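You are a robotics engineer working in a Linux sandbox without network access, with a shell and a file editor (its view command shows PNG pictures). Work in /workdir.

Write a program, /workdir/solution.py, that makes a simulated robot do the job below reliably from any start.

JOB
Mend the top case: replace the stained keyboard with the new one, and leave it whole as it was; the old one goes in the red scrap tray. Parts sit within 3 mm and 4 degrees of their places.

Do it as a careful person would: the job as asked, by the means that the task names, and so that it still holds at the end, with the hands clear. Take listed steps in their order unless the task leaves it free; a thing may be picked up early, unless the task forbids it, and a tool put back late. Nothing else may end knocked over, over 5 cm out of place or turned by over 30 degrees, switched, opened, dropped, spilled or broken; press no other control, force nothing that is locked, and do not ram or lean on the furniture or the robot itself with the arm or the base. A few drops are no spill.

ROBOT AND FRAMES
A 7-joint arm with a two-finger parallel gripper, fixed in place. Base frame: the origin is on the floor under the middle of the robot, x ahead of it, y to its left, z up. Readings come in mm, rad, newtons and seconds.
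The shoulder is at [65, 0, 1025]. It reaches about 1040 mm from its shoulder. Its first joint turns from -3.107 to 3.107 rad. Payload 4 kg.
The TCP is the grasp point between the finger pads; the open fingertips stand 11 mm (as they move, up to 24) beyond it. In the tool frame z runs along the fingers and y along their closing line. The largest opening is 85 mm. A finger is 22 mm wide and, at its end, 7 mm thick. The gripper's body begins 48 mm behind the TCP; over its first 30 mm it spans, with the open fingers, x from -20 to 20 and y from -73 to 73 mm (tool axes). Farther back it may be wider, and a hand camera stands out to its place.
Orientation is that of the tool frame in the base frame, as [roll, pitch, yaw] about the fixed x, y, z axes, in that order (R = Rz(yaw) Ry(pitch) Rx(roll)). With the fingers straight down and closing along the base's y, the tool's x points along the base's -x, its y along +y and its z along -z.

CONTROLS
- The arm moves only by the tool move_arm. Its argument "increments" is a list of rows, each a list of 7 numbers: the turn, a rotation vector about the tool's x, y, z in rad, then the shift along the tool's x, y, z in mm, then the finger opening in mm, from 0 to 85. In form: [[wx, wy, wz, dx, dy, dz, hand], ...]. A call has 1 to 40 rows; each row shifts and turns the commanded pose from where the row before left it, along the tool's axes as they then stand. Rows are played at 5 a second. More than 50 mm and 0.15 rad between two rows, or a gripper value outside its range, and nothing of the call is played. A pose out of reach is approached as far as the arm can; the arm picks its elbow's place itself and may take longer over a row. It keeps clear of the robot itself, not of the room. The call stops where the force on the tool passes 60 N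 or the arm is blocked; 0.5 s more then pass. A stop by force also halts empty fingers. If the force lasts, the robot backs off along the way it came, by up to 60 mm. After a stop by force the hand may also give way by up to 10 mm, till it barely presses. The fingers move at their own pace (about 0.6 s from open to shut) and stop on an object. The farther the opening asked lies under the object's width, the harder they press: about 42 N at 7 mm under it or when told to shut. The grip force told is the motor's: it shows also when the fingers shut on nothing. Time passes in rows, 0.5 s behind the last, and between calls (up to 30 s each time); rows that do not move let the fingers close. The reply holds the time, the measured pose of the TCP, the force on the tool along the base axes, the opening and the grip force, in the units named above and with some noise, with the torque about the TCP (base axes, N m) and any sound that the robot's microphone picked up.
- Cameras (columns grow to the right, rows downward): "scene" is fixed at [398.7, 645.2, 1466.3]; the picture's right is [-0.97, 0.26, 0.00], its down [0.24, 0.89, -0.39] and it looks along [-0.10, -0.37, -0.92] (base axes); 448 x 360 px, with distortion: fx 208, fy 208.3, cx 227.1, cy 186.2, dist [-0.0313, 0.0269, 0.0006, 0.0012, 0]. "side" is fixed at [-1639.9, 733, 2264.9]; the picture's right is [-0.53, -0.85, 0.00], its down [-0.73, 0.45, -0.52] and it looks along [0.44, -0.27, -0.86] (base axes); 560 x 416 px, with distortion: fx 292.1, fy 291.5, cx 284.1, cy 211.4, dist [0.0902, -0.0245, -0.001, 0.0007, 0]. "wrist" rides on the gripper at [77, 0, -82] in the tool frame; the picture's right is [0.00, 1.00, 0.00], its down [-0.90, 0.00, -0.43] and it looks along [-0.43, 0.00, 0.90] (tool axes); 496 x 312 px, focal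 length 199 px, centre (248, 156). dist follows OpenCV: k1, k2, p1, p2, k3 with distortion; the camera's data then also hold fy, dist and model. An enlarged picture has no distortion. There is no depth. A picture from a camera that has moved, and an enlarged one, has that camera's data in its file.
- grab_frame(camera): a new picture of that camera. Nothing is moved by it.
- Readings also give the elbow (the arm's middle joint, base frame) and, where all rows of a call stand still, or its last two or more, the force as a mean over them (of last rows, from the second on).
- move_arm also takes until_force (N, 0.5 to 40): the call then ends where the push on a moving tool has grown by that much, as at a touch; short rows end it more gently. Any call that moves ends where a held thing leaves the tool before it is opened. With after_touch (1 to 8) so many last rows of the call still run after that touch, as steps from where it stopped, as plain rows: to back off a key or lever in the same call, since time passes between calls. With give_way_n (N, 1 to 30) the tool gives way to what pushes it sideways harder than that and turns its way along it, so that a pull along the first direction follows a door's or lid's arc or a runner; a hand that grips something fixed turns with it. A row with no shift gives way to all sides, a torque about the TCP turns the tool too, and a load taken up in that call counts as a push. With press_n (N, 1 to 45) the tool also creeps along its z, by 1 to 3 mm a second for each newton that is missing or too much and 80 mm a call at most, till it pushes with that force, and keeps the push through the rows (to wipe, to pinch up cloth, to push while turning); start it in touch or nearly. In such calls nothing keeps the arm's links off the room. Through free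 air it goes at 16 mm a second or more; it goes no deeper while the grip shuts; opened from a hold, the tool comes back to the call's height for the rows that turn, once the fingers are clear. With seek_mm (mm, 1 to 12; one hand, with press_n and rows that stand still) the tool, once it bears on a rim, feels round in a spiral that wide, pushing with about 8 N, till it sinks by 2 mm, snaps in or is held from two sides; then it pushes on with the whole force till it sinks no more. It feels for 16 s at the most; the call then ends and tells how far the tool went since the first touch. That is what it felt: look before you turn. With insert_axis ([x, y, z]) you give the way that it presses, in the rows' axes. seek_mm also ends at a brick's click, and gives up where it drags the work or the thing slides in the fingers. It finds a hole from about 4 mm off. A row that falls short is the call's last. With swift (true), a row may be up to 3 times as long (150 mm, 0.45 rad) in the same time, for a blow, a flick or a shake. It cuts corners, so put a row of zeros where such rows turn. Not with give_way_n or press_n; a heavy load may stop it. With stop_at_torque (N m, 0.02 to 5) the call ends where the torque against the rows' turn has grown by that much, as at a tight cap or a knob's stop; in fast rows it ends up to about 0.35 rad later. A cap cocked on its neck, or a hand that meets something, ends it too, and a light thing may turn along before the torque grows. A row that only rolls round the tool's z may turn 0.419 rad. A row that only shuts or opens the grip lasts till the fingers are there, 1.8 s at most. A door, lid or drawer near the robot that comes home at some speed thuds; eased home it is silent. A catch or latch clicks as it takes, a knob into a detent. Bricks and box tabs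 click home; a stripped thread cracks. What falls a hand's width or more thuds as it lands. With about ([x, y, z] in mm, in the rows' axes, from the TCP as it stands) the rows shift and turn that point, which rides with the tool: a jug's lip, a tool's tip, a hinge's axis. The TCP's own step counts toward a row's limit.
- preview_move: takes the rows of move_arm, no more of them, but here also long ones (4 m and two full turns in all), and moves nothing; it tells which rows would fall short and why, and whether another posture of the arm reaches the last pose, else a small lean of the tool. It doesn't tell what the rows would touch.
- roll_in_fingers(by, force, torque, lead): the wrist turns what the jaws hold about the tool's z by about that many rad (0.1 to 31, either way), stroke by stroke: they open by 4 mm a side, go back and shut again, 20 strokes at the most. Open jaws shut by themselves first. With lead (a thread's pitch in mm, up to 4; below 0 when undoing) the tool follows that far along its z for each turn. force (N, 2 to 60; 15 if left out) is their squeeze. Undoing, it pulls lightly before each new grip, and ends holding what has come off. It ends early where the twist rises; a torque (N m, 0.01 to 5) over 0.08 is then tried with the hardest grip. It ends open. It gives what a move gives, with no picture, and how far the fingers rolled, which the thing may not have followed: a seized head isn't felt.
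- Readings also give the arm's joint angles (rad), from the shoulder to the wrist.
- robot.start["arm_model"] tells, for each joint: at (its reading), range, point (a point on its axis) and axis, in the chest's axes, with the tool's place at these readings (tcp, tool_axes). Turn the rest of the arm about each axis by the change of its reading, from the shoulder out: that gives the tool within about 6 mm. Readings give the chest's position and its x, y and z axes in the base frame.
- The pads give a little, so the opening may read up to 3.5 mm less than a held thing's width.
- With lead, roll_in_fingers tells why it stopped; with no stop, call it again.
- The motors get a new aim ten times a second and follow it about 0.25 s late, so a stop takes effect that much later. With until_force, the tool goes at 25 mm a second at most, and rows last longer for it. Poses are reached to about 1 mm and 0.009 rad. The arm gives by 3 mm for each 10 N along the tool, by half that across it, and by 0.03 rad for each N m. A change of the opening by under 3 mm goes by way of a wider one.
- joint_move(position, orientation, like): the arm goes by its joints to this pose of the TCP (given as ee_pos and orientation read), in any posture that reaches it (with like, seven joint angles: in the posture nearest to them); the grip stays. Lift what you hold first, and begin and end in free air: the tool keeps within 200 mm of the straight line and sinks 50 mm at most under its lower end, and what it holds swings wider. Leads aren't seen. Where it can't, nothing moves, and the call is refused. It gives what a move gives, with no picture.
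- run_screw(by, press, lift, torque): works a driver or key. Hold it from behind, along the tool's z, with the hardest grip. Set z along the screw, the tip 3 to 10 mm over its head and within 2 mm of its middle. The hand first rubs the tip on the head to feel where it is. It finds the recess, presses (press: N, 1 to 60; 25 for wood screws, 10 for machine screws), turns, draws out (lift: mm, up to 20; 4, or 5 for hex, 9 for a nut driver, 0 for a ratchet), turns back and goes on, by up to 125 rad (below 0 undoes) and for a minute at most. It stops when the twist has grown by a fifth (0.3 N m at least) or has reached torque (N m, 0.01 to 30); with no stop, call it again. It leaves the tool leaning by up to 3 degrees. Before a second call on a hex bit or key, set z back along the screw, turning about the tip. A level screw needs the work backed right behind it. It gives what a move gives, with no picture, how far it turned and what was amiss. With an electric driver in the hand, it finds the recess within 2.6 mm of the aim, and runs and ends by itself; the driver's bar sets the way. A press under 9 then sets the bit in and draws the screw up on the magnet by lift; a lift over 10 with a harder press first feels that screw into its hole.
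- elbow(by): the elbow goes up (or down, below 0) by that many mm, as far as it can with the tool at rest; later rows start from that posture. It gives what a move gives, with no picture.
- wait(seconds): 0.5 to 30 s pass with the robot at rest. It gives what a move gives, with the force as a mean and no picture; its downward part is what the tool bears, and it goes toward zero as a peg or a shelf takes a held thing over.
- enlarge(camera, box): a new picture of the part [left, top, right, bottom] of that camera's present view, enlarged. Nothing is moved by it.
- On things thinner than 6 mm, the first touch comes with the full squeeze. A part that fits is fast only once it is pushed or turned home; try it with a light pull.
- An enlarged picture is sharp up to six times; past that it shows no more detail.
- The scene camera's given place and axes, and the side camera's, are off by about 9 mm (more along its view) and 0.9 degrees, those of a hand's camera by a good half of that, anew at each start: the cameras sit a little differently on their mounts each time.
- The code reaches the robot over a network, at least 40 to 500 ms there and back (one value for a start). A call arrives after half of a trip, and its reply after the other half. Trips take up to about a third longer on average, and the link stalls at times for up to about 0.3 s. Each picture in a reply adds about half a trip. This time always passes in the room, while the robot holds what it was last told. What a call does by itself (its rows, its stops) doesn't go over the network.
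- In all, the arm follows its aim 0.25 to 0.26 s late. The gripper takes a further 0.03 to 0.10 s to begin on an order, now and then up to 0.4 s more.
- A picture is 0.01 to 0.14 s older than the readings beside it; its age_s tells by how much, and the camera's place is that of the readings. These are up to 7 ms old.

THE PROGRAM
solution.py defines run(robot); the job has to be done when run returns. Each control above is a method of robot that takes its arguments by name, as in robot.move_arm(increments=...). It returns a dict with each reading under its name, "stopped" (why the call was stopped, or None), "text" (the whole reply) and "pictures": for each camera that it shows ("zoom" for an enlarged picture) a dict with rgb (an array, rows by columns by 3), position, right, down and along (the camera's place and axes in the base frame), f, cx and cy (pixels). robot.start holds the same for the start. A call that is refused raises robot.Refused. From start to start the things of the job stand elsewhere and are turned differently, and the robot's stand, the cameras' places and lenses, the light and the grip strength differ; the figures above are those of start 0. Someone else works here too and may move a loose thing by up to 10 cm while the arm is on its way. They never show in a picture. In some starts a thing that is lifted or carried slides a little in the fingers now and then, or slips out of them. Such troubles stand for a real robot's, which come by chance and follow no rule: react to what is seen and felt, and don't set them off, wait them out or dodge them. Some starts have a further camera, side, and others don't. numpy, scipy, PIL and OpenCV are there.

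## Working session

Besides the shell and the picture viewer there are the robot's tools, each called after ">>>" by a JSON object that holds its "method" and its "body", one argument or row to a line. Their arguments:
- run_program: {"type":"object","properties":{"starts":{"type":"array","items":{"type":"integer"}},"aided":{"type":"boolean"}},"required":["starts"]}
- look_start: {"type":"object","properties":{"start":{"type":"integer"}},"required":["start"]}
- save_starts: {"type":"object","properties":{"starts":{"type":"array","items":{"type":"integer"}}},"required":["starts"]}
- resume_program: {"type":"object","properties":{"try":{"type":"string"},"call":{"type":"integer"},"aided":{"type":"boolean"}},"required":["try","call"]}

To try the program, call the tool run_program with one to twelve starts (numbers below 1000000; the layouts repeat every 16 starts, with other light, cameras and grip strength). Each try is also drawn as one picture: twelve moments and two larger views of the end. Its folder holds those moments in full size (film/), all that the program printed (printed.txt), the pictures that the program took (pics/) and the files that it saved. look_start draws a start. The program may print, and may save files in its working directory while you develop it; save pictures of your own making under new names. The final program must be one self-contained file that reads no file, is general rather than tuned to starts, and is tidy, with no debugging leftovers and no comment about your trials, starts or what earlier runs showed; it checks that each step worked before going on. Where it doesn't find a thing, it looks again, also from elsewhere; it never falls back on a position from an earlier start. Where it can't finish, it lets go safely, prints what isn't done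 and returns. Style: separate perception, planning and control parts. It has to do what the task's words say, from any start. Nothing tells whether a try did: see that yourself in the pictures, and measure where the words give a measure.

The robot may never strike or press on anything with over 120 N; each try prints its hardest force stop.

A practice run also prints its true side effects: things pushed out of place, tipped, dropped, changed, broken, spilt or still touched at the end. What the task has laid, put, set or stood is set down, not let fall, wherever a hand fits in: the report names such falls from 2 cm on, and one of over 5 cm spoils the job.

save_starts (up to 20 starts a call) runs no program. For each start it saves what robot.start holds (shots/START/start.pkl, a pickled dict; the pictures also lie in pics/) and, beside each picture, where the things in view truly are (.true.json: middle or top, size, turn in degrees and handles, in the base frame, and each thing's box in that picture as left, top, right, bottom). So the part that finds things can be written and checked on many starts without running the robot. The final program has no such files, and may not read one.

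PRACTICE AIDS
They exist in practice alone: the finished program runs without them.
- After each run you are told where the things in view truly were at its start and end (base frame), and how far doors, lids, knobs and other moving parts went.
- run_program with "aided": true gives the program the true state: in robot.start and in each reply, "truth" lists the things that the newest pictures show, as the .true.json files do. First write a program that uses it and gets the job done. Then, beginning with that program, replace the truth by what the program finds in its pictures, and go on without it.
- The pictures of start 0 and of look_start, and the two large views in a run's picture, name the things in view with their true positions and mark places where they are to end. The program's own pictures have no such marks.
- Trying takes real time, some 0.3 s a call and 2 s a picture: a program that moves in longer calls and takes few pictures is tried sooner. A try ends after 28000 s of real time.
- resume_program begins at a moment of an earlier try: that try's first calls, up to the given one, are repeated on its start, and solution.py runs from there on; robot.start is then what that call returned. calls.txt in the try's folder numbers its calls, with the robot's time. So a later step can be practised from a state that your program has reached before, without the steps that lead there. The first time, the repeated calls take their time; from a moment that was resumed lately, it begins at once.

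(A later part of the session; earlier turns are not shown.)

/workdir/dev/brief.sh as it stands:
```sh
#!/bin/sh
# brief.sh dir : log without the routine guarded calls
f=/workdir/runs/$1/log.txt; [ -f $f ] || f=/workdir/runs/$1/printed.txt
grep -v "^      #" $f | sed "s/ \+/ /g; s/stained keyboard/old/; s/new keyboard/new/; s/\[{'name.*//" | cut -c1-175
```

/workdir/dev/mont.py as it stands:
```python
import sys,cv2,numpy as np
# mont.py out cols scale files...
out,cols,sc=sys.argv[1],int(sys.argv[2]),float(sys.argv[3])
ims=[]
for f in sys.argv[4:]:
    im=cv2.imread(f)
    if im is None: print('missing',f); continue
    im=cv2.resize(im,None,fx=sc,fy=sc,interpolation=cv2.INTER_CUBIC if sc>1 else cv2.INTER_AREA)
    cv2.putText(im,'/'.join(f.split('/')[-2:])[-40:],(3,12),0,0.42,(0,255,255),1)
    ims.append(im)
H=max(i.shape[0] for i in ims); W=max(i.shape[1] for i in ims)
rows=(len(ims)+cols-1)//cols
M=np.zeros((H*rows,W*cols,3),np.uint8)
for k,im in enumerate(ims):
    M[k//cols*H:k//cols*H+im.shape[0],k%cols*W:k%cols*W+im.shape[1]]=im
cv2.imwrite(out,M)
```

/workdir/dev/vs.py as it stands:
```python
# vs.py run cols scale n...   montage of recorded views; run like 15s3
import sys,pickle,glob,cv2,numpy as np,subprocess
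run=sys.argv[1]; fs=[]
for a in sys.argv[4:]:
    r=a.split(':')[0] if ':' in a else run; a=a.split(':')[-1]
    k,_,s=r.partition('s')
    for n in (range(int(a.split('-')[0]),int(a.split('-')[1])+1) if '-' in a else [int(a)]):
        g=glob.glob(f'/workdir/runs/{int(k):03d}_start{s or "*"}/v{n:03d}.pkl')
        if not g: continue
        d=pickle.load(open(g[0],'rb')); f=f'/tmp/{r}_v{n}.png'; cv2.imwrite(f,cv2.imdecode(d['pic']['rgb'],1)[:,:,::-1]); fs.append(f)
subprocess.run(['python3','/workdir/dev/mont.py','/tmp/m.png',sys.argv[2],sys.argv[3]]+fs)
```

```bash
cd /workdir; dev/brief.sh 022_start55 | sed -n '/v88 /,/v166 /p' | cut -c1-150 | head -70; python3 dev/vs.py 22s55 2 1.6 87 89 90 95
```

```text
 v88 cap near left cap True 1.00 [-108.39 -81.94 8.6 ] y90.00 rp[0. 0.] | true-est xy [0.9 0.7] yaw 0.1 tilt 0 z [753.0, 764.0]
 v89 cap far left cap False 0.33 [-145.46 -80.8 8.6 ] y90.00 rp[0. 0.] | true-est xy [13.3 38.6] yaw 0.1 tilt 0 z [762.0, 773.0]
 take FAILED far left cap
 v94 identify 0.46 lying down [ -27.68 -101.2 4.16] y-85.97 rp[0. 0.] | true-est xy [-55.5 136.4] yaw -4.0 tilt 0 z [762.0, 773.0]
 v94 identify 0.73 lying down [-143.89 -98.14 11.83] y179.84 rp[0. 0.] | true-est xy [24.5 52. ] yaw 0.2 tilt 0 z [762.0, 773.0]
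 v96 identify 0.35 lying down [-144.25 -97.69 10.84] y-18.02 rp[0. 0.] | true-est xy [-32.6 -21.6] yaw 18.1 tilt 0 z [753.0, 764.0]
 v96 identify 0.77 lying down [ -82.37 -100.03 5.53] y90.97 rp[0. 0.] | true-est xy [-74.7 23.9] yaw -0.9 tilt 0 z [753.0, 764.0]
 v98 identify 0.49 lying down [ -82.19 -100.3 3.85] y178.96 rp[0. 0.] | true-est xy [-17.6 97.2] yaw 1.1 tilt 0 z [762.0, 773.0]
 v98 identify 0.69 lying down [-115.18 -99.92 6.71] y90.19 rp[0. 0.] | true-est xy [ 5.4 73.6] yaw -0.1 tilt 0 z [762.0, 773.0]
 v100 identify 0.47 lying down [-115.58 -99.62 8.66] y-90.29 rp[0. 0.] | true-est xy [ 5.5 73.1] yaw 0.3 tilt 0 z [762.0, 773.0]
 v105 identify 0.36 upright [-152.57 -137.18 17.3 ] y90.00 rp[0. 0.] | true-est xy [1.2 0.4] yaw 0.1 tilt 0 z [753.0, 764.0]
 v105 identify 0.35 lying down [-167.72 -54.91 9.53] y-160.60 rp[0. 0.] | true-est xy [10.7 4.6] yaw -19.3 tilt 0 z [762.0, 773.0]
 v105 identify 0.54 lying down [-176.24 -149.45 14.54] y176.83 rp[0. 0.] | true-est xy [26.6 -7.7] yaw 3.2 tilt 0 z [753.0, 764.0]
 v105 identify 0.46 lying down [-183.62 -122.68 8.1 ] y111.26 rp[0. 0.] | true-est xy [ 12.9 -31.8] yaw -21.2 tilt 0 z [753.0, 764.0]
 v110 identify 0.50 lying down [-182.52 91.48 6.71] y90.96 rp[0. 0.] | true-est xy [ -82.5 -109.3] yaw -0.9 tilt 0 z [762.0, 773.0]
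 v110 identify 0.31 lying down [-32.44 94.56 7.69] y176.44 rp[0. 0.] | true-est xy [-190.7 -5.2] yaw 3.6 tilt 0 z [762.0, 773.0]
 v110 identify 0.42 lying down [-50.26 95.53 3.68] y-157.26 rp[0. 0.] | true-est xy [-178.8 -18.5] yaw -22.7 tilt 0 z [762.0, 773.0]
 v110 identify 0.00 upright [-186.34 11.1 0.35] y90.00 rp[0. 0.] | true-est xy [-22.9 -55.2] yaw 0.1 tilt 0 z [762.0, 773.0]
 v115 identify 0.46 lying down [-191.65 -157.19 1.17] y-124.56 rp[0. 0.] | true-est xy [ 43. -13.1] yaw 34.6 tilt 0 z [753.0, 764.0]
 v115 identify 0.50 lying down [-172.75 -156.35 10.83] y-148.66 rp[0. 0.] | true-est xy [29. -0.3] yaw -31.3 tilt 0 z [753.0, 764.0]
 v115 identify 0.50 upside down [-143.35 -62.36 8.01] y90.00 rp[0. 0.] | true-est xy [-1.2 27.1] yaw 0.1 tilt 0 z [762.0, 773.0]
 v115 identify 0.42 lying down [-141.08 -156.1 11.64] y-179.72 rp[0. 0.] | true-est xy [ 6.5 21.9] yaw -0.2 tilt 0 z [753.0, 764.0]
 v120 identify 0.45 upright [-193.08 92.93 6.04] y90.00 rp[0. 0.] | true-est xy [ -76. -117.8] yaw 0.1 tilt 0 z [762.0, 773.0]
 v120 identify 0.00 upright [-177.07 98.3 2.7 ] y90.00 rp[0. 0.] | true-est xy [ -91.2 -110.3] yaw 0.1 tilt 0 z [762.0, 773.0]
 v120 identify 0.65 lying down [-152.96 95.92 10.46] y148.65 rp[0. 0.] | true-est xy [-106.5 -91.5] yaw 31.4 tilt 0 z [762.0, 773.0]
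 v122 identify 0.24 lying down [-151.77 96.71 6.73] y-164.95 rp[0. 0.] | true-est xy [-107.9 -91.2] yaw -15.0 tilt 0 z [762.0, 773.0]
 v122 identify 0.00 upright [-136.23 96.51 8.31] y90.00 rp[0. 0.] | true-est xy [-118.7 -80.1] yaw 0.1 tilt 0 z [762.0, 773.0]
 v127 identify 0.35 lying down [ 19.73 -124.95 10.3 ] y-179.12 rp[0. 0.] | true-est xy [-129.1 113.7] yaw -0.8 tilt 0 z [753.0, 764.0]
 v127 identify 0.38 lying down [ -11.46 -123.86 11.05] y159.74 rp[0. 0.] | true-est xy [-107.9 90.9] yaw 20.3 tilt 0 z [753.0, 764.0]
 v127 identify 0.32 upright [ 8.09 -125.72 8.74] y90.00 rp[0. 0.] | true-est xy [-120.4 106.1] yaw 0.1 tilt 0 z [753.0, 764.0]
 v127 identify 0.38 lying down [ -27.88 -123.9 11.79] y-152.24 rp[0. 0.] | true-est xy [-96.2 79.3] yaw -27.7 tilt 0 z [753.0, 764.0]
 v132 identify 0.42 lying down [-16.03 -99.57 11.22] y101.99 rp[0. 0.] | true-est xy [101.2 -74.5] yaw -11.9 tilt 0 z [753.0, 764.0]
 v132 identify 0.46 lying down [ 17.25 -94.75 4.54] y91.20 rp[0. 0.] | true-est xy [ 74.2 -54.3] yaw -1.1 tilt 0 z [753.0, 764.0]
 v132 identify 0.38 lying down [ 12.17 -22.13 8.32] y59.78 rp[0. 0.] | true-est xy [ 26.4 -109.2] yaw 30.3 tilt 0 z [753.0, 764.0]
 v132 identify 0.38 lying down [ 179.84 -148.01 10.12] y88.97 rp[0. 0.] | true-est xy [23.1 71.4] yaw 1.1 tilt 0 z [753.0, 764.0]
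 v137 identify 0.50 lying down [ 89.8 215.99 12.86] y176.13 rp[0. 0.] 
 v137 identify 0.50 lying down [ 93.04 109.16 9.21] y83.78 rp[0. 0.] 
 v137 identify 0.50 lying down [ 76.67 109.08 7.28] y141.84 rp[0. 0.] 
 v137 identify 0.27 lying down [ 21.31 109.58 9.91] y123.72 rp[0. 0.] 
 v142 identify 0.38 lying down [182.96 91.98 6.21] y90.09 rp[0. 0.] 
 v142 identify 0.46 lying down [181.9 0.59 13.57] y86.52 rp[0. 0.] 
 v142 identify 0.40 upright [183.37 33.07 7.84] y90.00 rp[0. 0.] 
 v142 identify 0.42 lying down [182.79 -36.38 9.6 ] y118.51 rp[0. 0.] 
 v147 identify 0.42 lying down [329.38 -61.42 10.86] y113.00 rp[0. 0.] | true-est xy [-143.8 116.1] yaw -22.9 tilt 0 z [753.0, 764.0]
 v147 identify 0.00 upright [205.22 -97.12 10.7 ] y90.00 rp[0. 0.] | true-est xy [-30.9 53.4] yaw 0.1 tilt 0 z [753.0, 764.0]
 v147 identify 0.00 upright [ 204.54 -111.98 10.03] y90.00 rp[0. 0.] | true-est xy [-19.9 63.4] yaw 0.1 tilt 0 z [753.0, 764.0]
 v147 identify 0.00 upright [ 203.43 -152.89 7.66] y90.00 rp[0. 0.] | true-est xy [ 9.9 91.5] yaw 0.1 tilt 0 z [753.0, 764.0]
 v152 identify 0.45 upright [205.77 94.09 7.25] y90.00 rp[0. 0.] | true-est xy [-192.6 -54.3] yaw 0.1 tilt 0 z [753.0, 764.0]
 v152 identify 0.46 lying down [192.09 96.73 2.31] y62.78 rp[0. 0.] | true-est xy [-184.8 -65.8] yaw 27.3 tilt 0 z [753.0, 764.0]
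 v152 identify 0.00 upright [168.91 94.57 10.21] y90.00 rp[0. 0.] | true-est xy [-166.9 -80.7] yaw 0.1 tilt 0 z [753.0, 764.0]
 v152 identify 0.42 lying down [154.69 95.46 8.45] y-166.24 rp[0. 0.] | true-est xy [-157.5 -91.4] yaw -13.7 tilt 0 z [753.0, 764.0]
 v157 identify 1.00 upright [-151.93 -136.31 8.31] y130.11 rp[0. 0.] | true-est xy [0.2 0.3] yaw -40.0 tilt 0 z [753.0, 764.0]
 v159 identify 1.00 upright [-152.11 -135.93 9.99] y130.11 rp[0. 0.] | true-est xy [ 0. -0.1] yaw -40.0 tilt 0 z [753.0, 764.0]
 located far left cap upright [-152.11 -135.93 9.99] y130.11 rp[0. 0.] | true-est xy [ 0. -0.1] yaw -40.0 tilt 0 z [753.0, 764.0]
 v160 cap far left cap True 0.92 [-152.16 -136.18 9.99] y90.00 rp[0. 0.] | true-est xy [0.2 0. ] yaw 0.1 tilt 0 z [753.0, 764.0]
 v161 cap far left cap True 1.00 [-146.32 -82.25 8.6 ] y90.00 rp[0. 0.] | true-est xy [0.9 0. ] yaw 0.1 tilt 0 z [753.0, 764.0]
 v162 cap far left cap True 1.00 [-146.11 -82.2 8.6 ] y90.00 rp[0. 0.] | true-est xy [0.7 0.2] yaw 0.1 tilt 0 z [753.0, 764.0]
 v163 cap far right cap True 1.00 [145.07 -82.24 8.6 ] y90.00 rp[0. 0.] | true-est xy [1.1 0.3] yaw 0.1 tilt 0 z [753.0, 764.0]
 v164 cap near right cap True 1.00 [107.36 -81.78 8.6 ] y90.00 rp[0. 0.] | true-est xy [1.4 0.3] yaw 0.1 tilt 0 z [753.0, 764.0]
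INJECTED at [158.96 -47.93 50.84] y90.15 rp[-179.91 -0. ]
The near right cap has slipped out of the fingers.
 v169 identify 0.92 lying down [139.12 -74. 11.52] y158.06 rp[0. 0.] | true-est xy [0.5 0.3] yaw -5.0 tilt 87 z [751.0, 767.0]
 v171 identify 0.91 lying down [138.86 -74.09 10.82] y157.82 rp[0. 0.] | true-est xy [0.7 0.2] yaw -4.8 tilt 87 z [751.0, 767.0]
 located near right cap lying down [138.86 -74.09 10.82] y157.82 rp[0. 0.] | true-est xy [0.7 0.2] yaw -4.8 tilt 87 z [751.0, 767.0]
 v172 cap near right cap True 0.92 [138.74 -74.01 10.82] y156.40 rp[0. 0.] | true-est xy [0.7 0. ] yaw -3.3 tilt 87 z [751.0, 767.0]
 v177 identify 1.00 lying down [-55.95 -87.07 7.94] y-174.15 rp[0. 0.] | true-est xy [0.5 0.4] yaw -3.8 tilt 89 z [751.0, 767.0]
 v179 identify 0.96 lying down [-55.97 -86.89 10.74] y-174.42 rp[0. 0.] | true-est xy [0.4 0.3] yaw -3.5 tilt 89 z [751.0, 767.0]
 located near right cap lying down [-55.97 -86.89 10.74] y-174.42 rp[0. 0.] | true-est xy [0.4 0.3] yaw -3.5 tilt 89 z [751.0, 767.0]
 v180 cap near right cap True 0.96 [-56. -87.08 10.74] y5.78 rp[0. 0.] | true-est xy [0.5 0.4] yaw -3.7 tilt 89 z [751.0, 767.0]
 v185 identify 1.00 upright [-56.95 -87.99 7.11] y90.00 rp[0. 0.] | true-est xy [0.9 0.4] yaw 21.1 tilt 0 z [753.0, 764.0]
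```

View /tmp/m.png

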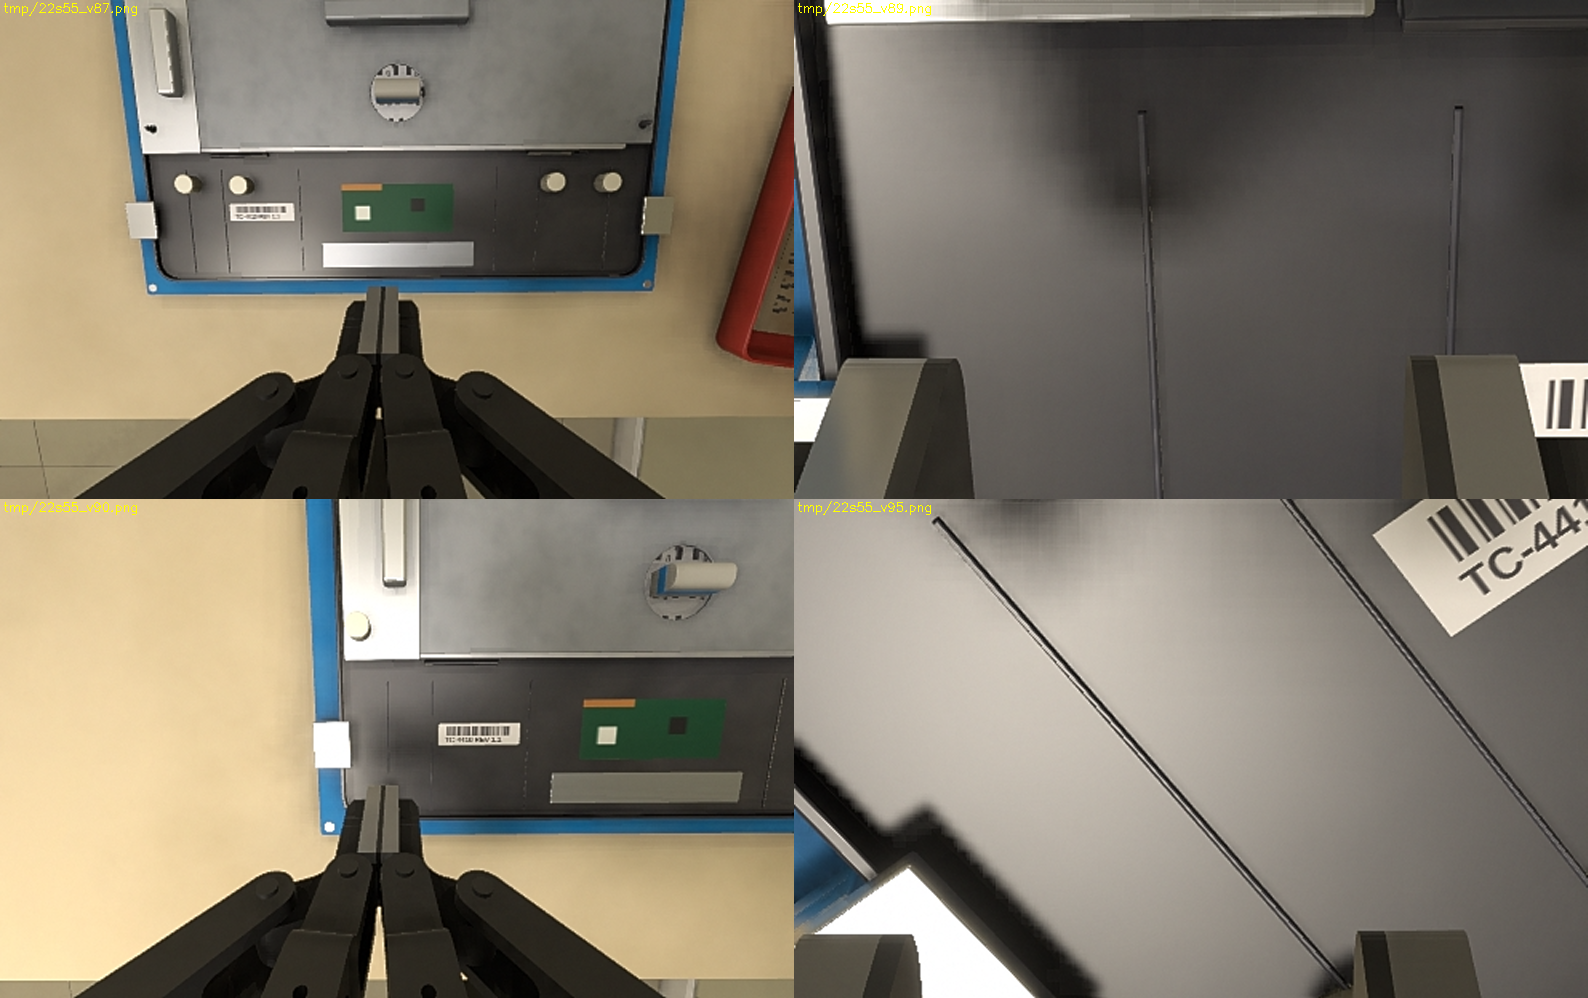

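```bash
cd /workdir && ls && cat build.sh && wc -l src/*.py && cat src/g_job.py
```

```text
build.sh
dev
pics
runs
shots
solution.py
src
start0
#!/bin/sh
# build.sh [dev]
cd /workdir
cat src/[a-g]_*.py > solution.py
[ "$1" = dev ] && cat dev/shim.py >> solution.py
python3 -c "import ast;ast.parse(open('solution.py').read())" && wc -l solution.py
  104 src/a_geometry.py
   41 src/b_models.py
  221 src/c_see.py
  326 src/d_find.py
  171 src/e_plan.py
  142 src/f_control.py
  547 src/g_job.py
 1552 total


# ======================================================================================
# Control: getting about over the bench, and finding things on it
# ======================================================================================

ATTEMPTS = 6


class Bench:
    """Where the case and the tray are, and the ways of the empty hand over them."""

    def __init__(self, arm):
        self.arm, self.reach = arm, arm.reach
        self.case = self.tray = None

    def tip_level(self, tool):
        """Height of the fingertips' lowest corner in the case's frame."""
        tips = corners((FINGER_WIDTH, 0)) + [0, 0, FINGER_REACH]
        return apply(inv(self.case) @ tool, tips)[:, 2].min()

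    def rise(self):
        lack = TRAVEL_LEVEL - self.tip_level(self.arm.pose)
        if lack > 3:
            self.arm.move(raised(self.arm.pose, lack))

    def fly(self, goal, opening=0.0):
        """Takes the empty hand to a pose, over everything that lies on the bench."""
        self.rise()
        lack = max(TRAVEL_LEVEL - self.tip_level(goal), 0)
        self.arm.move(raised(goal, lack), opening)
        if lack > 3:
            self.arm.move(goal)

    def look_from_above(self, point, heading, height, lean=0.3):
        self.fly(viewpoint(self.reach, self.arm.hand, point, heading, height, lean))
        return self.arm.look()

    def overview(self, pose, height=280):
        return self.look_from_above(pose[:3, 3], side_heading(self.reach, pose), height)

    def search_spots(self, expected, spots=SEARCH_SPOTS):
        spots = [self.case @ spot for spot in spots]
        return [expected] + sorted(spots, key=lambda spot: apart(spot, expected))

    def find_case(self):
        """Finds the case roughly: in the first pictures, or else by looking round from up high."""
        arm, start = self.arm, self.arm.robot.start
        plane = flat(*self.reach.shoulder[:2], USUAL_BENCH_HEIGHT - BENCH)
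        height = arm.pose[2, 3]
        for bearing in [None, *SCAN_BEARINGS]:
            if bearing is None:
                views = [View(start['pictures'][camera]) for camera in ('scene', 'wrist')]
            else:
                arm.move(scan_pose(self.reach, bearing, height), 0.0)
                views = [arm.look()]
            score, holder = max((find_holder(view, plane, (1900, 1900), 6) for view in views),
                                key=lambda found: found[0])
            if score < 0.2:
                continue
            heading = side_heading(self.reach, holder)
            above = viewpoint(self.reach, arm.hand, holder[:3, 3], heading, 320)
            aloft = raised(above, max(height - above[2, 3], 0))
            arm.move(aloft, 0.0)
            arm.move(above)
            views.append(arm.look())
            score, holder = find_holder(views[-1], holder, (700, 700), 3)
            if score > 0.25:
                return case_in(holder, views)
            arm.move(aloft)
        raise Unfinished('the case was not found')

    def survey(self):
        """Calibrates the hand camera on the holder, and measures the case's height by touch."""
        arm = self.arm
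        self.case = self.find_case()
        spots = apply(self.case, corners(np.subtract(HOLDER_SIZE, 20)) + HOLDER_MIDDLE)
        whole, close = [], []
        for x, y, heading, height, lean in CALIBRATION_VIEWS:
            whole.append(self.look_from_above(apply(self.case, [x, y, 0]),
                                              yaw_of(self.case) + heading, height, lean))
            close += [arm.look_closely(spot) for spot in spots[whole[-1].sample(spots)[1]]]
        self.case = calibrate(whole, self.case, arm.hand, (20, 12, 6, 3, 2), 20).pose
        self.fly(self.case @ raised(PROBE_SPOT, 12) @ tool_down(0) @ flat(z=-FINGER_REACH))
        if not arm.touch(22):
            raise Unfinished('the plate was not felt where it was seen')
        self.case = raised(self.case, self.tip_level(arm.pose) - PLATE_TOP)
        self.case, support = calibrate(close, self.case, arm.hand, (4, 2, 1), 0.01)
        if support < 0.5:
            raise Unfinished('the holder could not be measured')

    def locate_tray(self):
        rim = self.case[2, 3] + BENCH + TRAY_HEIGHT
        expected = self.case @ BESIDE_CASE[1] if self.tray is None else self.tray
        for spot in self.search_spots(expected):
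            for _ in range(3):
                fit = find_tray(self.overview(spot, 300), level(spot, rim))
                if fit is None:
                    break
                if fit.support > 0.6 and apart(fit.pose, spot) < 40:
                    self.tray = fit.pose
                    return
                spot = fit.pose
        raise Unfinished('the scrap tray was not found')


# ======================================================================================
# Control: flat parts
# ======================================================================================

class Part:
    """A flat part: where it was last known to be, and how it is found and moved."""

    def __init__(self, bench, name, shape, look, pose=None):
        self.bench, self.arm = bench, bench.arm
        self.name, self.shape, self.look = name, shape, look
        self.seat = bench.case @ shape.seat
        self.pose, self.seated = (self.seat, True) if pose is None else (pose, False)
        self.in_tool = self.twin = None

    def locate(self):
        """Looks for the part where it is expected, then round about."""
        bench = self.bench
        height = 280 if self.shape.size[0] > 200 else 190
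        for spot in bench.search_spots(self.pose):
            for _ in range(3):
                view = bench.overview(spot, height)
                if self.twin:
                    view.left_out.append((self.twin.pose, self.shape.size))
                fit = recognise(self.look, view, spot, bench.case[2, 3] + BENCH)
                if fit.support < 0.45:
                    break
                if fit.support > 0.7 and offset(self.shape, fit.pose, spot) < 30:
                    self.pose = fit.pose
                    return
                spot = fit.pose
        raise Unfinished(f'the {self.name} was not found')

    def lies_at(self, goal, tolerance):
        self.locate()
        turn = yaw_of(inv(goal) @ self.pose)
        return apart(self.pose, goal) < tolerance and abs(turn) < tolerance / 70

    def pick(self, grasp):
        """Grips the part by its handle and lifts it; False if that fails."""
        arm = self.arm
        self.bench.fly(raised(self.pose @ grasp, 35), READY_OPENING)
        if not self.seated:
            fit = self.look.fit([arm.look()], self.pose, SHIFTED, (4, 2, 1.5))
            if fit.support < 0.5 or apart(fit.pose, self.pose) > 10:
                return False
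            self.pose = fit.pose
        arm.trim(raised(self.pose @ grasp, 24), 1.2)
        if arm.feel([0, 0, -19], 4, 4) or not arm.touch(14):
            return False
        self.pose = raised(self.pose, arm.pose[2, 3] + TIP_GAP - (self.pose @ grasp)[2, 3])
        arm.trim(self.pose @ grasp)
        if not arm.grip():
            return False
        self.in_tool = inv(grasp)
        underside = self.pose[2, 3] - self.shape.thickness - self.bench.case[2, 3]
        lift = max(CARRY_LEVEL - underside, 14)
        if arm.feel([0, 0, 12], 15) or arm.feel([0, 0, lift - 12], 15, 4):
            arm.touch(lift)
            return False
        return True

    def gauge(self):
        """Measures anew how the part sits in the fingers, where the picture shows it."""
        view = self.arm.look()
        firm, loose = (self.look.fit([view], view.tool @ self.in_tool, slack, (6, 3, 1.5))
                       for slack in (GRIPPED, SLID))
        has_slid = loose.support > firm.support and offset(self.shape, firm.pose, loose.pose) > 3
        fit = loose if has_slid else firm
        if fit.support > 0.5:
            self.in_tool = inv(view.tool) @ fit.pose

    def carry(self, source, goal):
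        for pose in route(self.bench.case, self.shape, source, goal):
            self.gauge()
            self.arm.move(pose @ inv(self.in_tool))

    def lower(self, goal):
        """Lowers the held part until it rests; returns how far above the goal that is."""
        arm = self.arm
        self.gauge()

        def height():
            return (arm.pose @ self.in_tool)[2, 3] - goal[2, 3]

        arm.trim(raised(goal, height()) @ inv(self.in_tool), 1.2)
        if not arm.feel([0, 0, 13 - height()], 4, 3):
            arm.trim(raised(goal, 13) @ inv(self.in_tool))
            arm.feel([0, 0, -height() - 5], 4)
            if height() > 0.7 and apart(goal, self.seat) < 3:
                arm.seek()
        return height()

    def shift(self, goals):
        """One attempt to lower the part at one of the goals; else it goes back where it was."""
        choice = choose_grasp(self.arm.reach, self.shape, self.pose, goals)
        if choice is None:
            raise Unfinished(f'the {self.name} is out of reach')
        grasp, goal = choice
        if not self.pick(grasp):
            return False
        self.carry(self.pose, goal)
        for _ in range(3):
            height = self.lower(goal)
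            if height < 2.5:
                self.pose = goal
                return True
            self.arm.feel([0, 0, 24 - height], 20, 3)
        self.carry(goal, self.pose)
        self.lower(self.pose)
        return False

    def transfer(self, places, arrived):
        """Brings the part to one of the poses that places() gives, until arrived() says so."""
        for _ in range(ATTEMPTS):
            goals = places()
            if not self.seated:
                self.locate()
            try:
                is_down = self.shift(goals)
            except Slipped:
                print(f'The {self.name} has slipped out of the fingers.')
                self.pose, is_down = raised(self.arm.pose @ self.in_tool, -20), False
            self.arm.release()
            self.seated = False
            if is_down and arrived():
                return
        raise Unfinished(f'the {self.name} could not be put in its place')

    def park(self, goal):
        self.transfer(lambda: [goal], lambda: self.lies_at(goal, 8))

    def is_seated(self):
        """With the open fingers astride the handle: feels the height, then sees the place."""
        if self.arm.feel([0, 0, 4], 10) or not self.arm.touch(20):
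            return False
        height = self.bench.tip_level(self.arm.pose) - self.shape.seat[2, 3]
        return height < 1 and self.lies_at(self.seat, 2.5)

    def fit(self):
        self.transfer(lambda: [self.seat], self.is_seated)
        self.pose, self.seated = self.seat, True


# ======================================================================================
# Control: caps
# ======================================================================================

class Cap:
    """A cap: where it was last known to be, and how it is found and moved."""

    def __init__(self, bench, name, family):
        self.bench, self.arm = bench, bench.arm
        self.name, self.family = name, family
        self.seat = bench.case @ flat(*CAP_SEATS[name], np.pi / 2)
        self.spot = bench.case @ cap_spot(CAP_SEATS[name])
        self.pose, self.stance, self.seated = self.seat, UPRIGHT, True
        self.in_tool = None
        self.misses = 0

    def neighbours(self):
        return [other.pose for other in self.family if other is not self]

    def examine(self, glance, guess):
        """Looks closely from two more sides; a stray cap that is there is taken to be this one."""
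        fit, _ = identify_cap([glance], guess)
        if fit.support < 0.55:
            return False
        views = [glance]
        for turn in (-0.9, 0.9):
            heading = self.arm.reach.bearing(guess) + turn
            self.bench.fly(flat(*guess[:3, 3], heading) @ raised(cap_grasp(), 50), READY_OPENING)
            views.append(self.arm.look_closely(fit.pose[:3, 3]))
        fit, stance = identify_cap(views, fit.pose)
        if (fit.support < 0.58 or not could_hold_cap(self.bench.case, fit.pose)
                or any(apart(fit.pose, other) < 8 for other in self.neighbours())):
            return False
        self.pose, self.stance = fit.pose, stance
        return True

    def locate(self):
        """Looks for the cap where it was last known to be, then all over the case and round it."""
        bench = self.bench
        height = bench.case[2, 3] + CASE_FLOOR + CAP_HEIGHT

        def promise(candidate):
            score, place = candidate
            return score + 0.25 * (apart(place, self.pose) < 20)

        for heading in (yaw_of(self.seat), yaw_of(self.seat) + 0.7):
            ruled_out = self.neighbours()
            for spot in bench.search_spots(self.pose, CAP_SEARCH_SPOTS):
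                plane = flat(*spot[:2, 3], height, heading)
                view = bench.look_from_above(plane[:3, 3], heading, 170)
                found = sorted(cap_candidates(view, plane, (180, 260)), key=promise, reverse=True)
                guesses = [raised(guess, -CAP_HEIGHT / 2) for _, guess in found
                           if all(apart(guess, other) > 9 for other in ruled_out)][:4]
                glances = [self.arm.look_closely(guess[:3, 3]) for guess in guesses]
                if any(map(self.examine, glances, guesses)):
                    return
                ruled_out += guesses
        raise Unfinished(f'the {self.name} was not found')

    def measure(self, least):
        """Refines the pose from an enlarged picture; False if the cap is not seen there."""
        fit = fit_cap([self.arm.look_closely(self.pose[:3, 3])], self.pose, self.stance)
        if fit.support >= least:
            self.pose = level(fit.pose, self.pose[2, 3])
        return fit.support >= least

    def take(self, grasp):
        """Grips the cap and draws it up; False if that fails."""
        arm = self.arm
        self.bench.fly(raised(self.pose @ grasp, 32), READY_OPENING)
        if self.seated:
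            self.measure(0.7)
            self.seat = self.pose
        elif not self.measure(0.45):
            return False
        arm.trim(raised(self.pose @ grasp, 14))
        if not arm.feel([0, 0, -14], 4, 3):
            arm.trim(self.pose @ grasp)
        depth = CAP_HEIGHT / 2 - apply(inv(self.pose) @ arm.pose, [0, 0, FINGER_REACH])[2]
        if depth < 2.5 or not arm.grip():
            self.misses += 1
            return False
        self.in_tool, self.seated, self.misses = inv(arm.pose) @ self.pose, False, 0
        self.in_tool[1, 3] = 0
        if arm.feel([0, 0, 14], 35):
            raise Unfinished(f'the {self.name} does not come off')
        return True

    def lower(self, goal):
        """Carries the held cap over the pins and lowers it at the goal until it touches."""
        arm = self.arm
        z = self.bench.case[2, 3] + PIN_TOP + CAP_HEIGHT / 2 + 7
        arm.move(level(self.pose, z) @ inv(self.in_tool))
        arm.move(level(goal, z) @ inv(self.in_tool))
        arm.trim(raised(goal, 12) @ inv(self.in_tool))
        arm.feel([0, 0, -17], 3, 1.5)
        self.pose = goal

    def bring(self, goal):
        """Takes the cap, in another way after each miss, and lowers it at the goal."""
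        grips = roomy_grips(self.bench.case, self.pose, self.stance, self.neighbours())
        grip = flat() if self.seated else grips[self.misses % len(grips)]
        if self.stance != LYING_DOWN:
            self.pose, grip = self.pose @ flat(yaw=yaw_of(grip)), flat(yaw=-yaw_of(grip)) @ grip
        elif abs(wrap(yaw_of(goal @ grip) - self.arm.reach.bearing(goal))) > 2:
            goal = goal @ flat(yaw=np.pi)
        if not self.take(grip @ cap_grasp(0, 2 if self.stance == UPRIGHT else 0.6)):
            return False
        self.lower(goal)
        return True

    def tip_over(self):
        """Turns a fallen cap on to its next side, always the same way round and on a free spot."""
        place = righting_place(self.arm.reach, self.bench.case)
        askew = wrap(2 * (yaw_of(self.pose) - yaw_of(place))) / 2 * (self.stance == LYING_DOWN)
        if apart(self.pose, place) > 16 or abs(askew) > 0.25:
            self.bring(place)
            return
        self.pose = flat(*self.pose[:3, 3], yaw_of(place) + askew)
        if self.take(cap_grasp(TIPPING_LEAN, 0.6)):
            tipped = raised(self.pose, 14) @ twist([0, -TIPPING_TURN, 0, 0, 0, 0])
            self.arm.move(tipped @ inv(self.in_tool))
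            self.arm.feel([0, 0, -18], 3, 1.5)

    def press_home(self):
        """Pushes the cap on to its pin; the snap tells that it has caught."""
        arm = self.arm

        def height():
            return (arm.pose @ self.in_tool)[2, 3] - self.seat[2, 3]

        arm.sounds = ''
        if not self.bring(self.seat):
            return
        for goal in (self.seat, self.seat, self.spot):
            if height() > 4:
                arm.seek()
            if height() < 6:
                arm.press(20, 8)
                arm.press(3)
            if 'snap' in arm.sounds:
                self.seated = True
                return
            arm.feel([0, 0, 14 - height()], 35)
            self.lower(goal)

    def attempt(self, action):
        try:
            action()
        except Slipped:
            print(f'The {self.name} has slipped out of the fingers.')
            self.pose = self.arm.pose @ self.in_tool
        self.arm.release()

    def is_parked(self):
        return self.stance == UPRIGHT and apart(self.pose, self.spot) < 6

    def park(self):
        """Stands the cap upright on its spot, however it lies now, and sees that it is there."""
        for _ in range(2 * ATTEMPTS):
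            if self.is_parked():
                return
            self.attempt(self.tip_over if self.stance != UPRIGHT else lambda: self.bring(self.spot))
            self.bench.rise()
            if not (self.is_parked() and self.measure(0.65)):
                self.locate()
        raise Unfinished(f'the {self.name} could not be stood on its spot')

    def fit(self):
        for _ in range(ATTEMPTS):
            self.attempt(self.press_home)
            if self.seated:
                return
            self.locate()
            self.park()
        raise Unfinished(f'the {self.name} did not snap home')


# ======================================================================================
# The job
# ======================================================================================

class Job:
    def __init__(self, robot):
        self.arm = Arm(robot)
        self.bench = Bench(self.arm)
        self.plate = self.bracket = self.old = self.new = None
        self.caps = []

    def find_the_case(self):
        bench = self.bench
        bench.survey()
        self.plate = Part(bench, 'plate', PLATE, SheetLook(PLATE))
        self.bracket = Part(bench, 'bracket', BRACKET, SheetLook(BRACKET))
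        self.caps += [Cap(bench, name, self.caps) for name in CAP_SEATS]

    def tidy(self):
        """Puts back what has left its waiting place on the palm rest, so that it is in no way."""
        bench = self.bench
        waiting = [cap for cap in self.caps if not cap.seated]
        if not waiting:
            return
        view = bench.overview(bench.case @ PALM_REST, 230)
        for cap in waiting:
            if not shows_cap(view, cap.pose):
                cap.locate()
                cap.park()
        if not self.bracket.seated:
            spot = bench.case @ BRACKET_SPOT
            seen = self.bracket.look.fit([view], spot, SHIFTED, (5, 2.5, 1.5)).support > 0.6
            if not seen and not self.bracket.lies_at(spot, 8):
                self.bracket.park(spot)

    def remove_the_caps(self):
        for cap in self.caps:
            cap.park()
            self.tidy()

    def remove_the_bracket(self):
        self.bracket.park(self.bench.case @ BRACKET_SPOT)

    def remove_the_plate(self):
        for spot in PLATE_SPOTS:
            goal = self.bench.case @ spot
            patch = goal @ flat(y=13), (PLATE.size[0] + 10, 70)
            if (choose_grasp(self.arm.reach, PLATE, self.plate.pose, [goal])
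                    and is_plain(self.bench.overview(goal), *patch)):
                self.plate.park(goal)
                return
        raise Unfinished('there is no free place for the plate')

    def tray_places(self):
        self.bench.locate_tray()
        depth = TRAY_FLOOR + KEYBOARD.thickness - TRAY_HEIGHT
        return [self.bench.tray @ flat(z=depth, yaw=yaw) for yaw in (0, np.pi)]

    def is_scrapped(self):
        places = self.tray_places()
        self.old.locate()
        return min(offset(KEYBOARD, self.old.pose, place) for place in places) < 20

    def scrap_the_old_keyboard(self):
        bench = self.bench
        seat = bench.case @ KEYBOARD.seat
        look = KeyboardLook(bench.overview(seat, 230), seat)
        self.old = Part(bench, 'stained keyboard', KEYBOARD, look)
        self.new = Part(bench, 'new keyboard', KEYBOARD, look, bench.case @ BESIDE_CASE[0])
        self.old.twin, self.new.twin = self.new, self.old
        self.new.locate()
        self.old.transfer(self.tray_places, self.is_scrapped)

    def fit_the_new_keyboard(self):
        self.tidy()
        self.new.fit()

    def refit_the_plate(self):
        self.tidy()
        self.plate.fit()

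    def refit_the_bracket(self):
        self.bracket.fit()

    def refit_the_caps(self):
        self.tidy()
        for cap in reversed(self.caps):
            cap.fit()

    def check_the_result(self):
        if not self.is_scrapped():
            self.old.transfer(self.tray_places, self.is_scrapped)
        self.bench.overview(self.bench.case)

    def let_go(self):
        """Sets down whatever is held, right where it is, and takes the hand away."""
        arm = self.arm
        try:
            if arm.holding:
                arm.feel([0, 0, -90], 4)
        except Slipped:
            pass
        arm.release()
        arm.feel([0, 0, 80], 15, 5)


def run(robot):
    job = Job(robot)
    steps = [job.find_the_case, job.remove_the_caps, job.remove_the_bracket, job.remove_the_plate,
             job.scrap_the_old_keyboard, job.fit_the_new_keyboard, job.refit_the_plate,
             job.refit_the_bracket, job.refit_the_caps, job.check_the_result]
    for number, step in enumerate(steps):
        try:
            step()
        except (Unfinished, Slipped, robot.Refused) as trouble:
            left = ', '.join(later.__name__.replace('_', ' ') for later in steps[number:])
            print(f'Stopped, because {trouble}. Not done: {left}.')
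            job.let_go()
            return
    print('The keyboard is replaced.')
```

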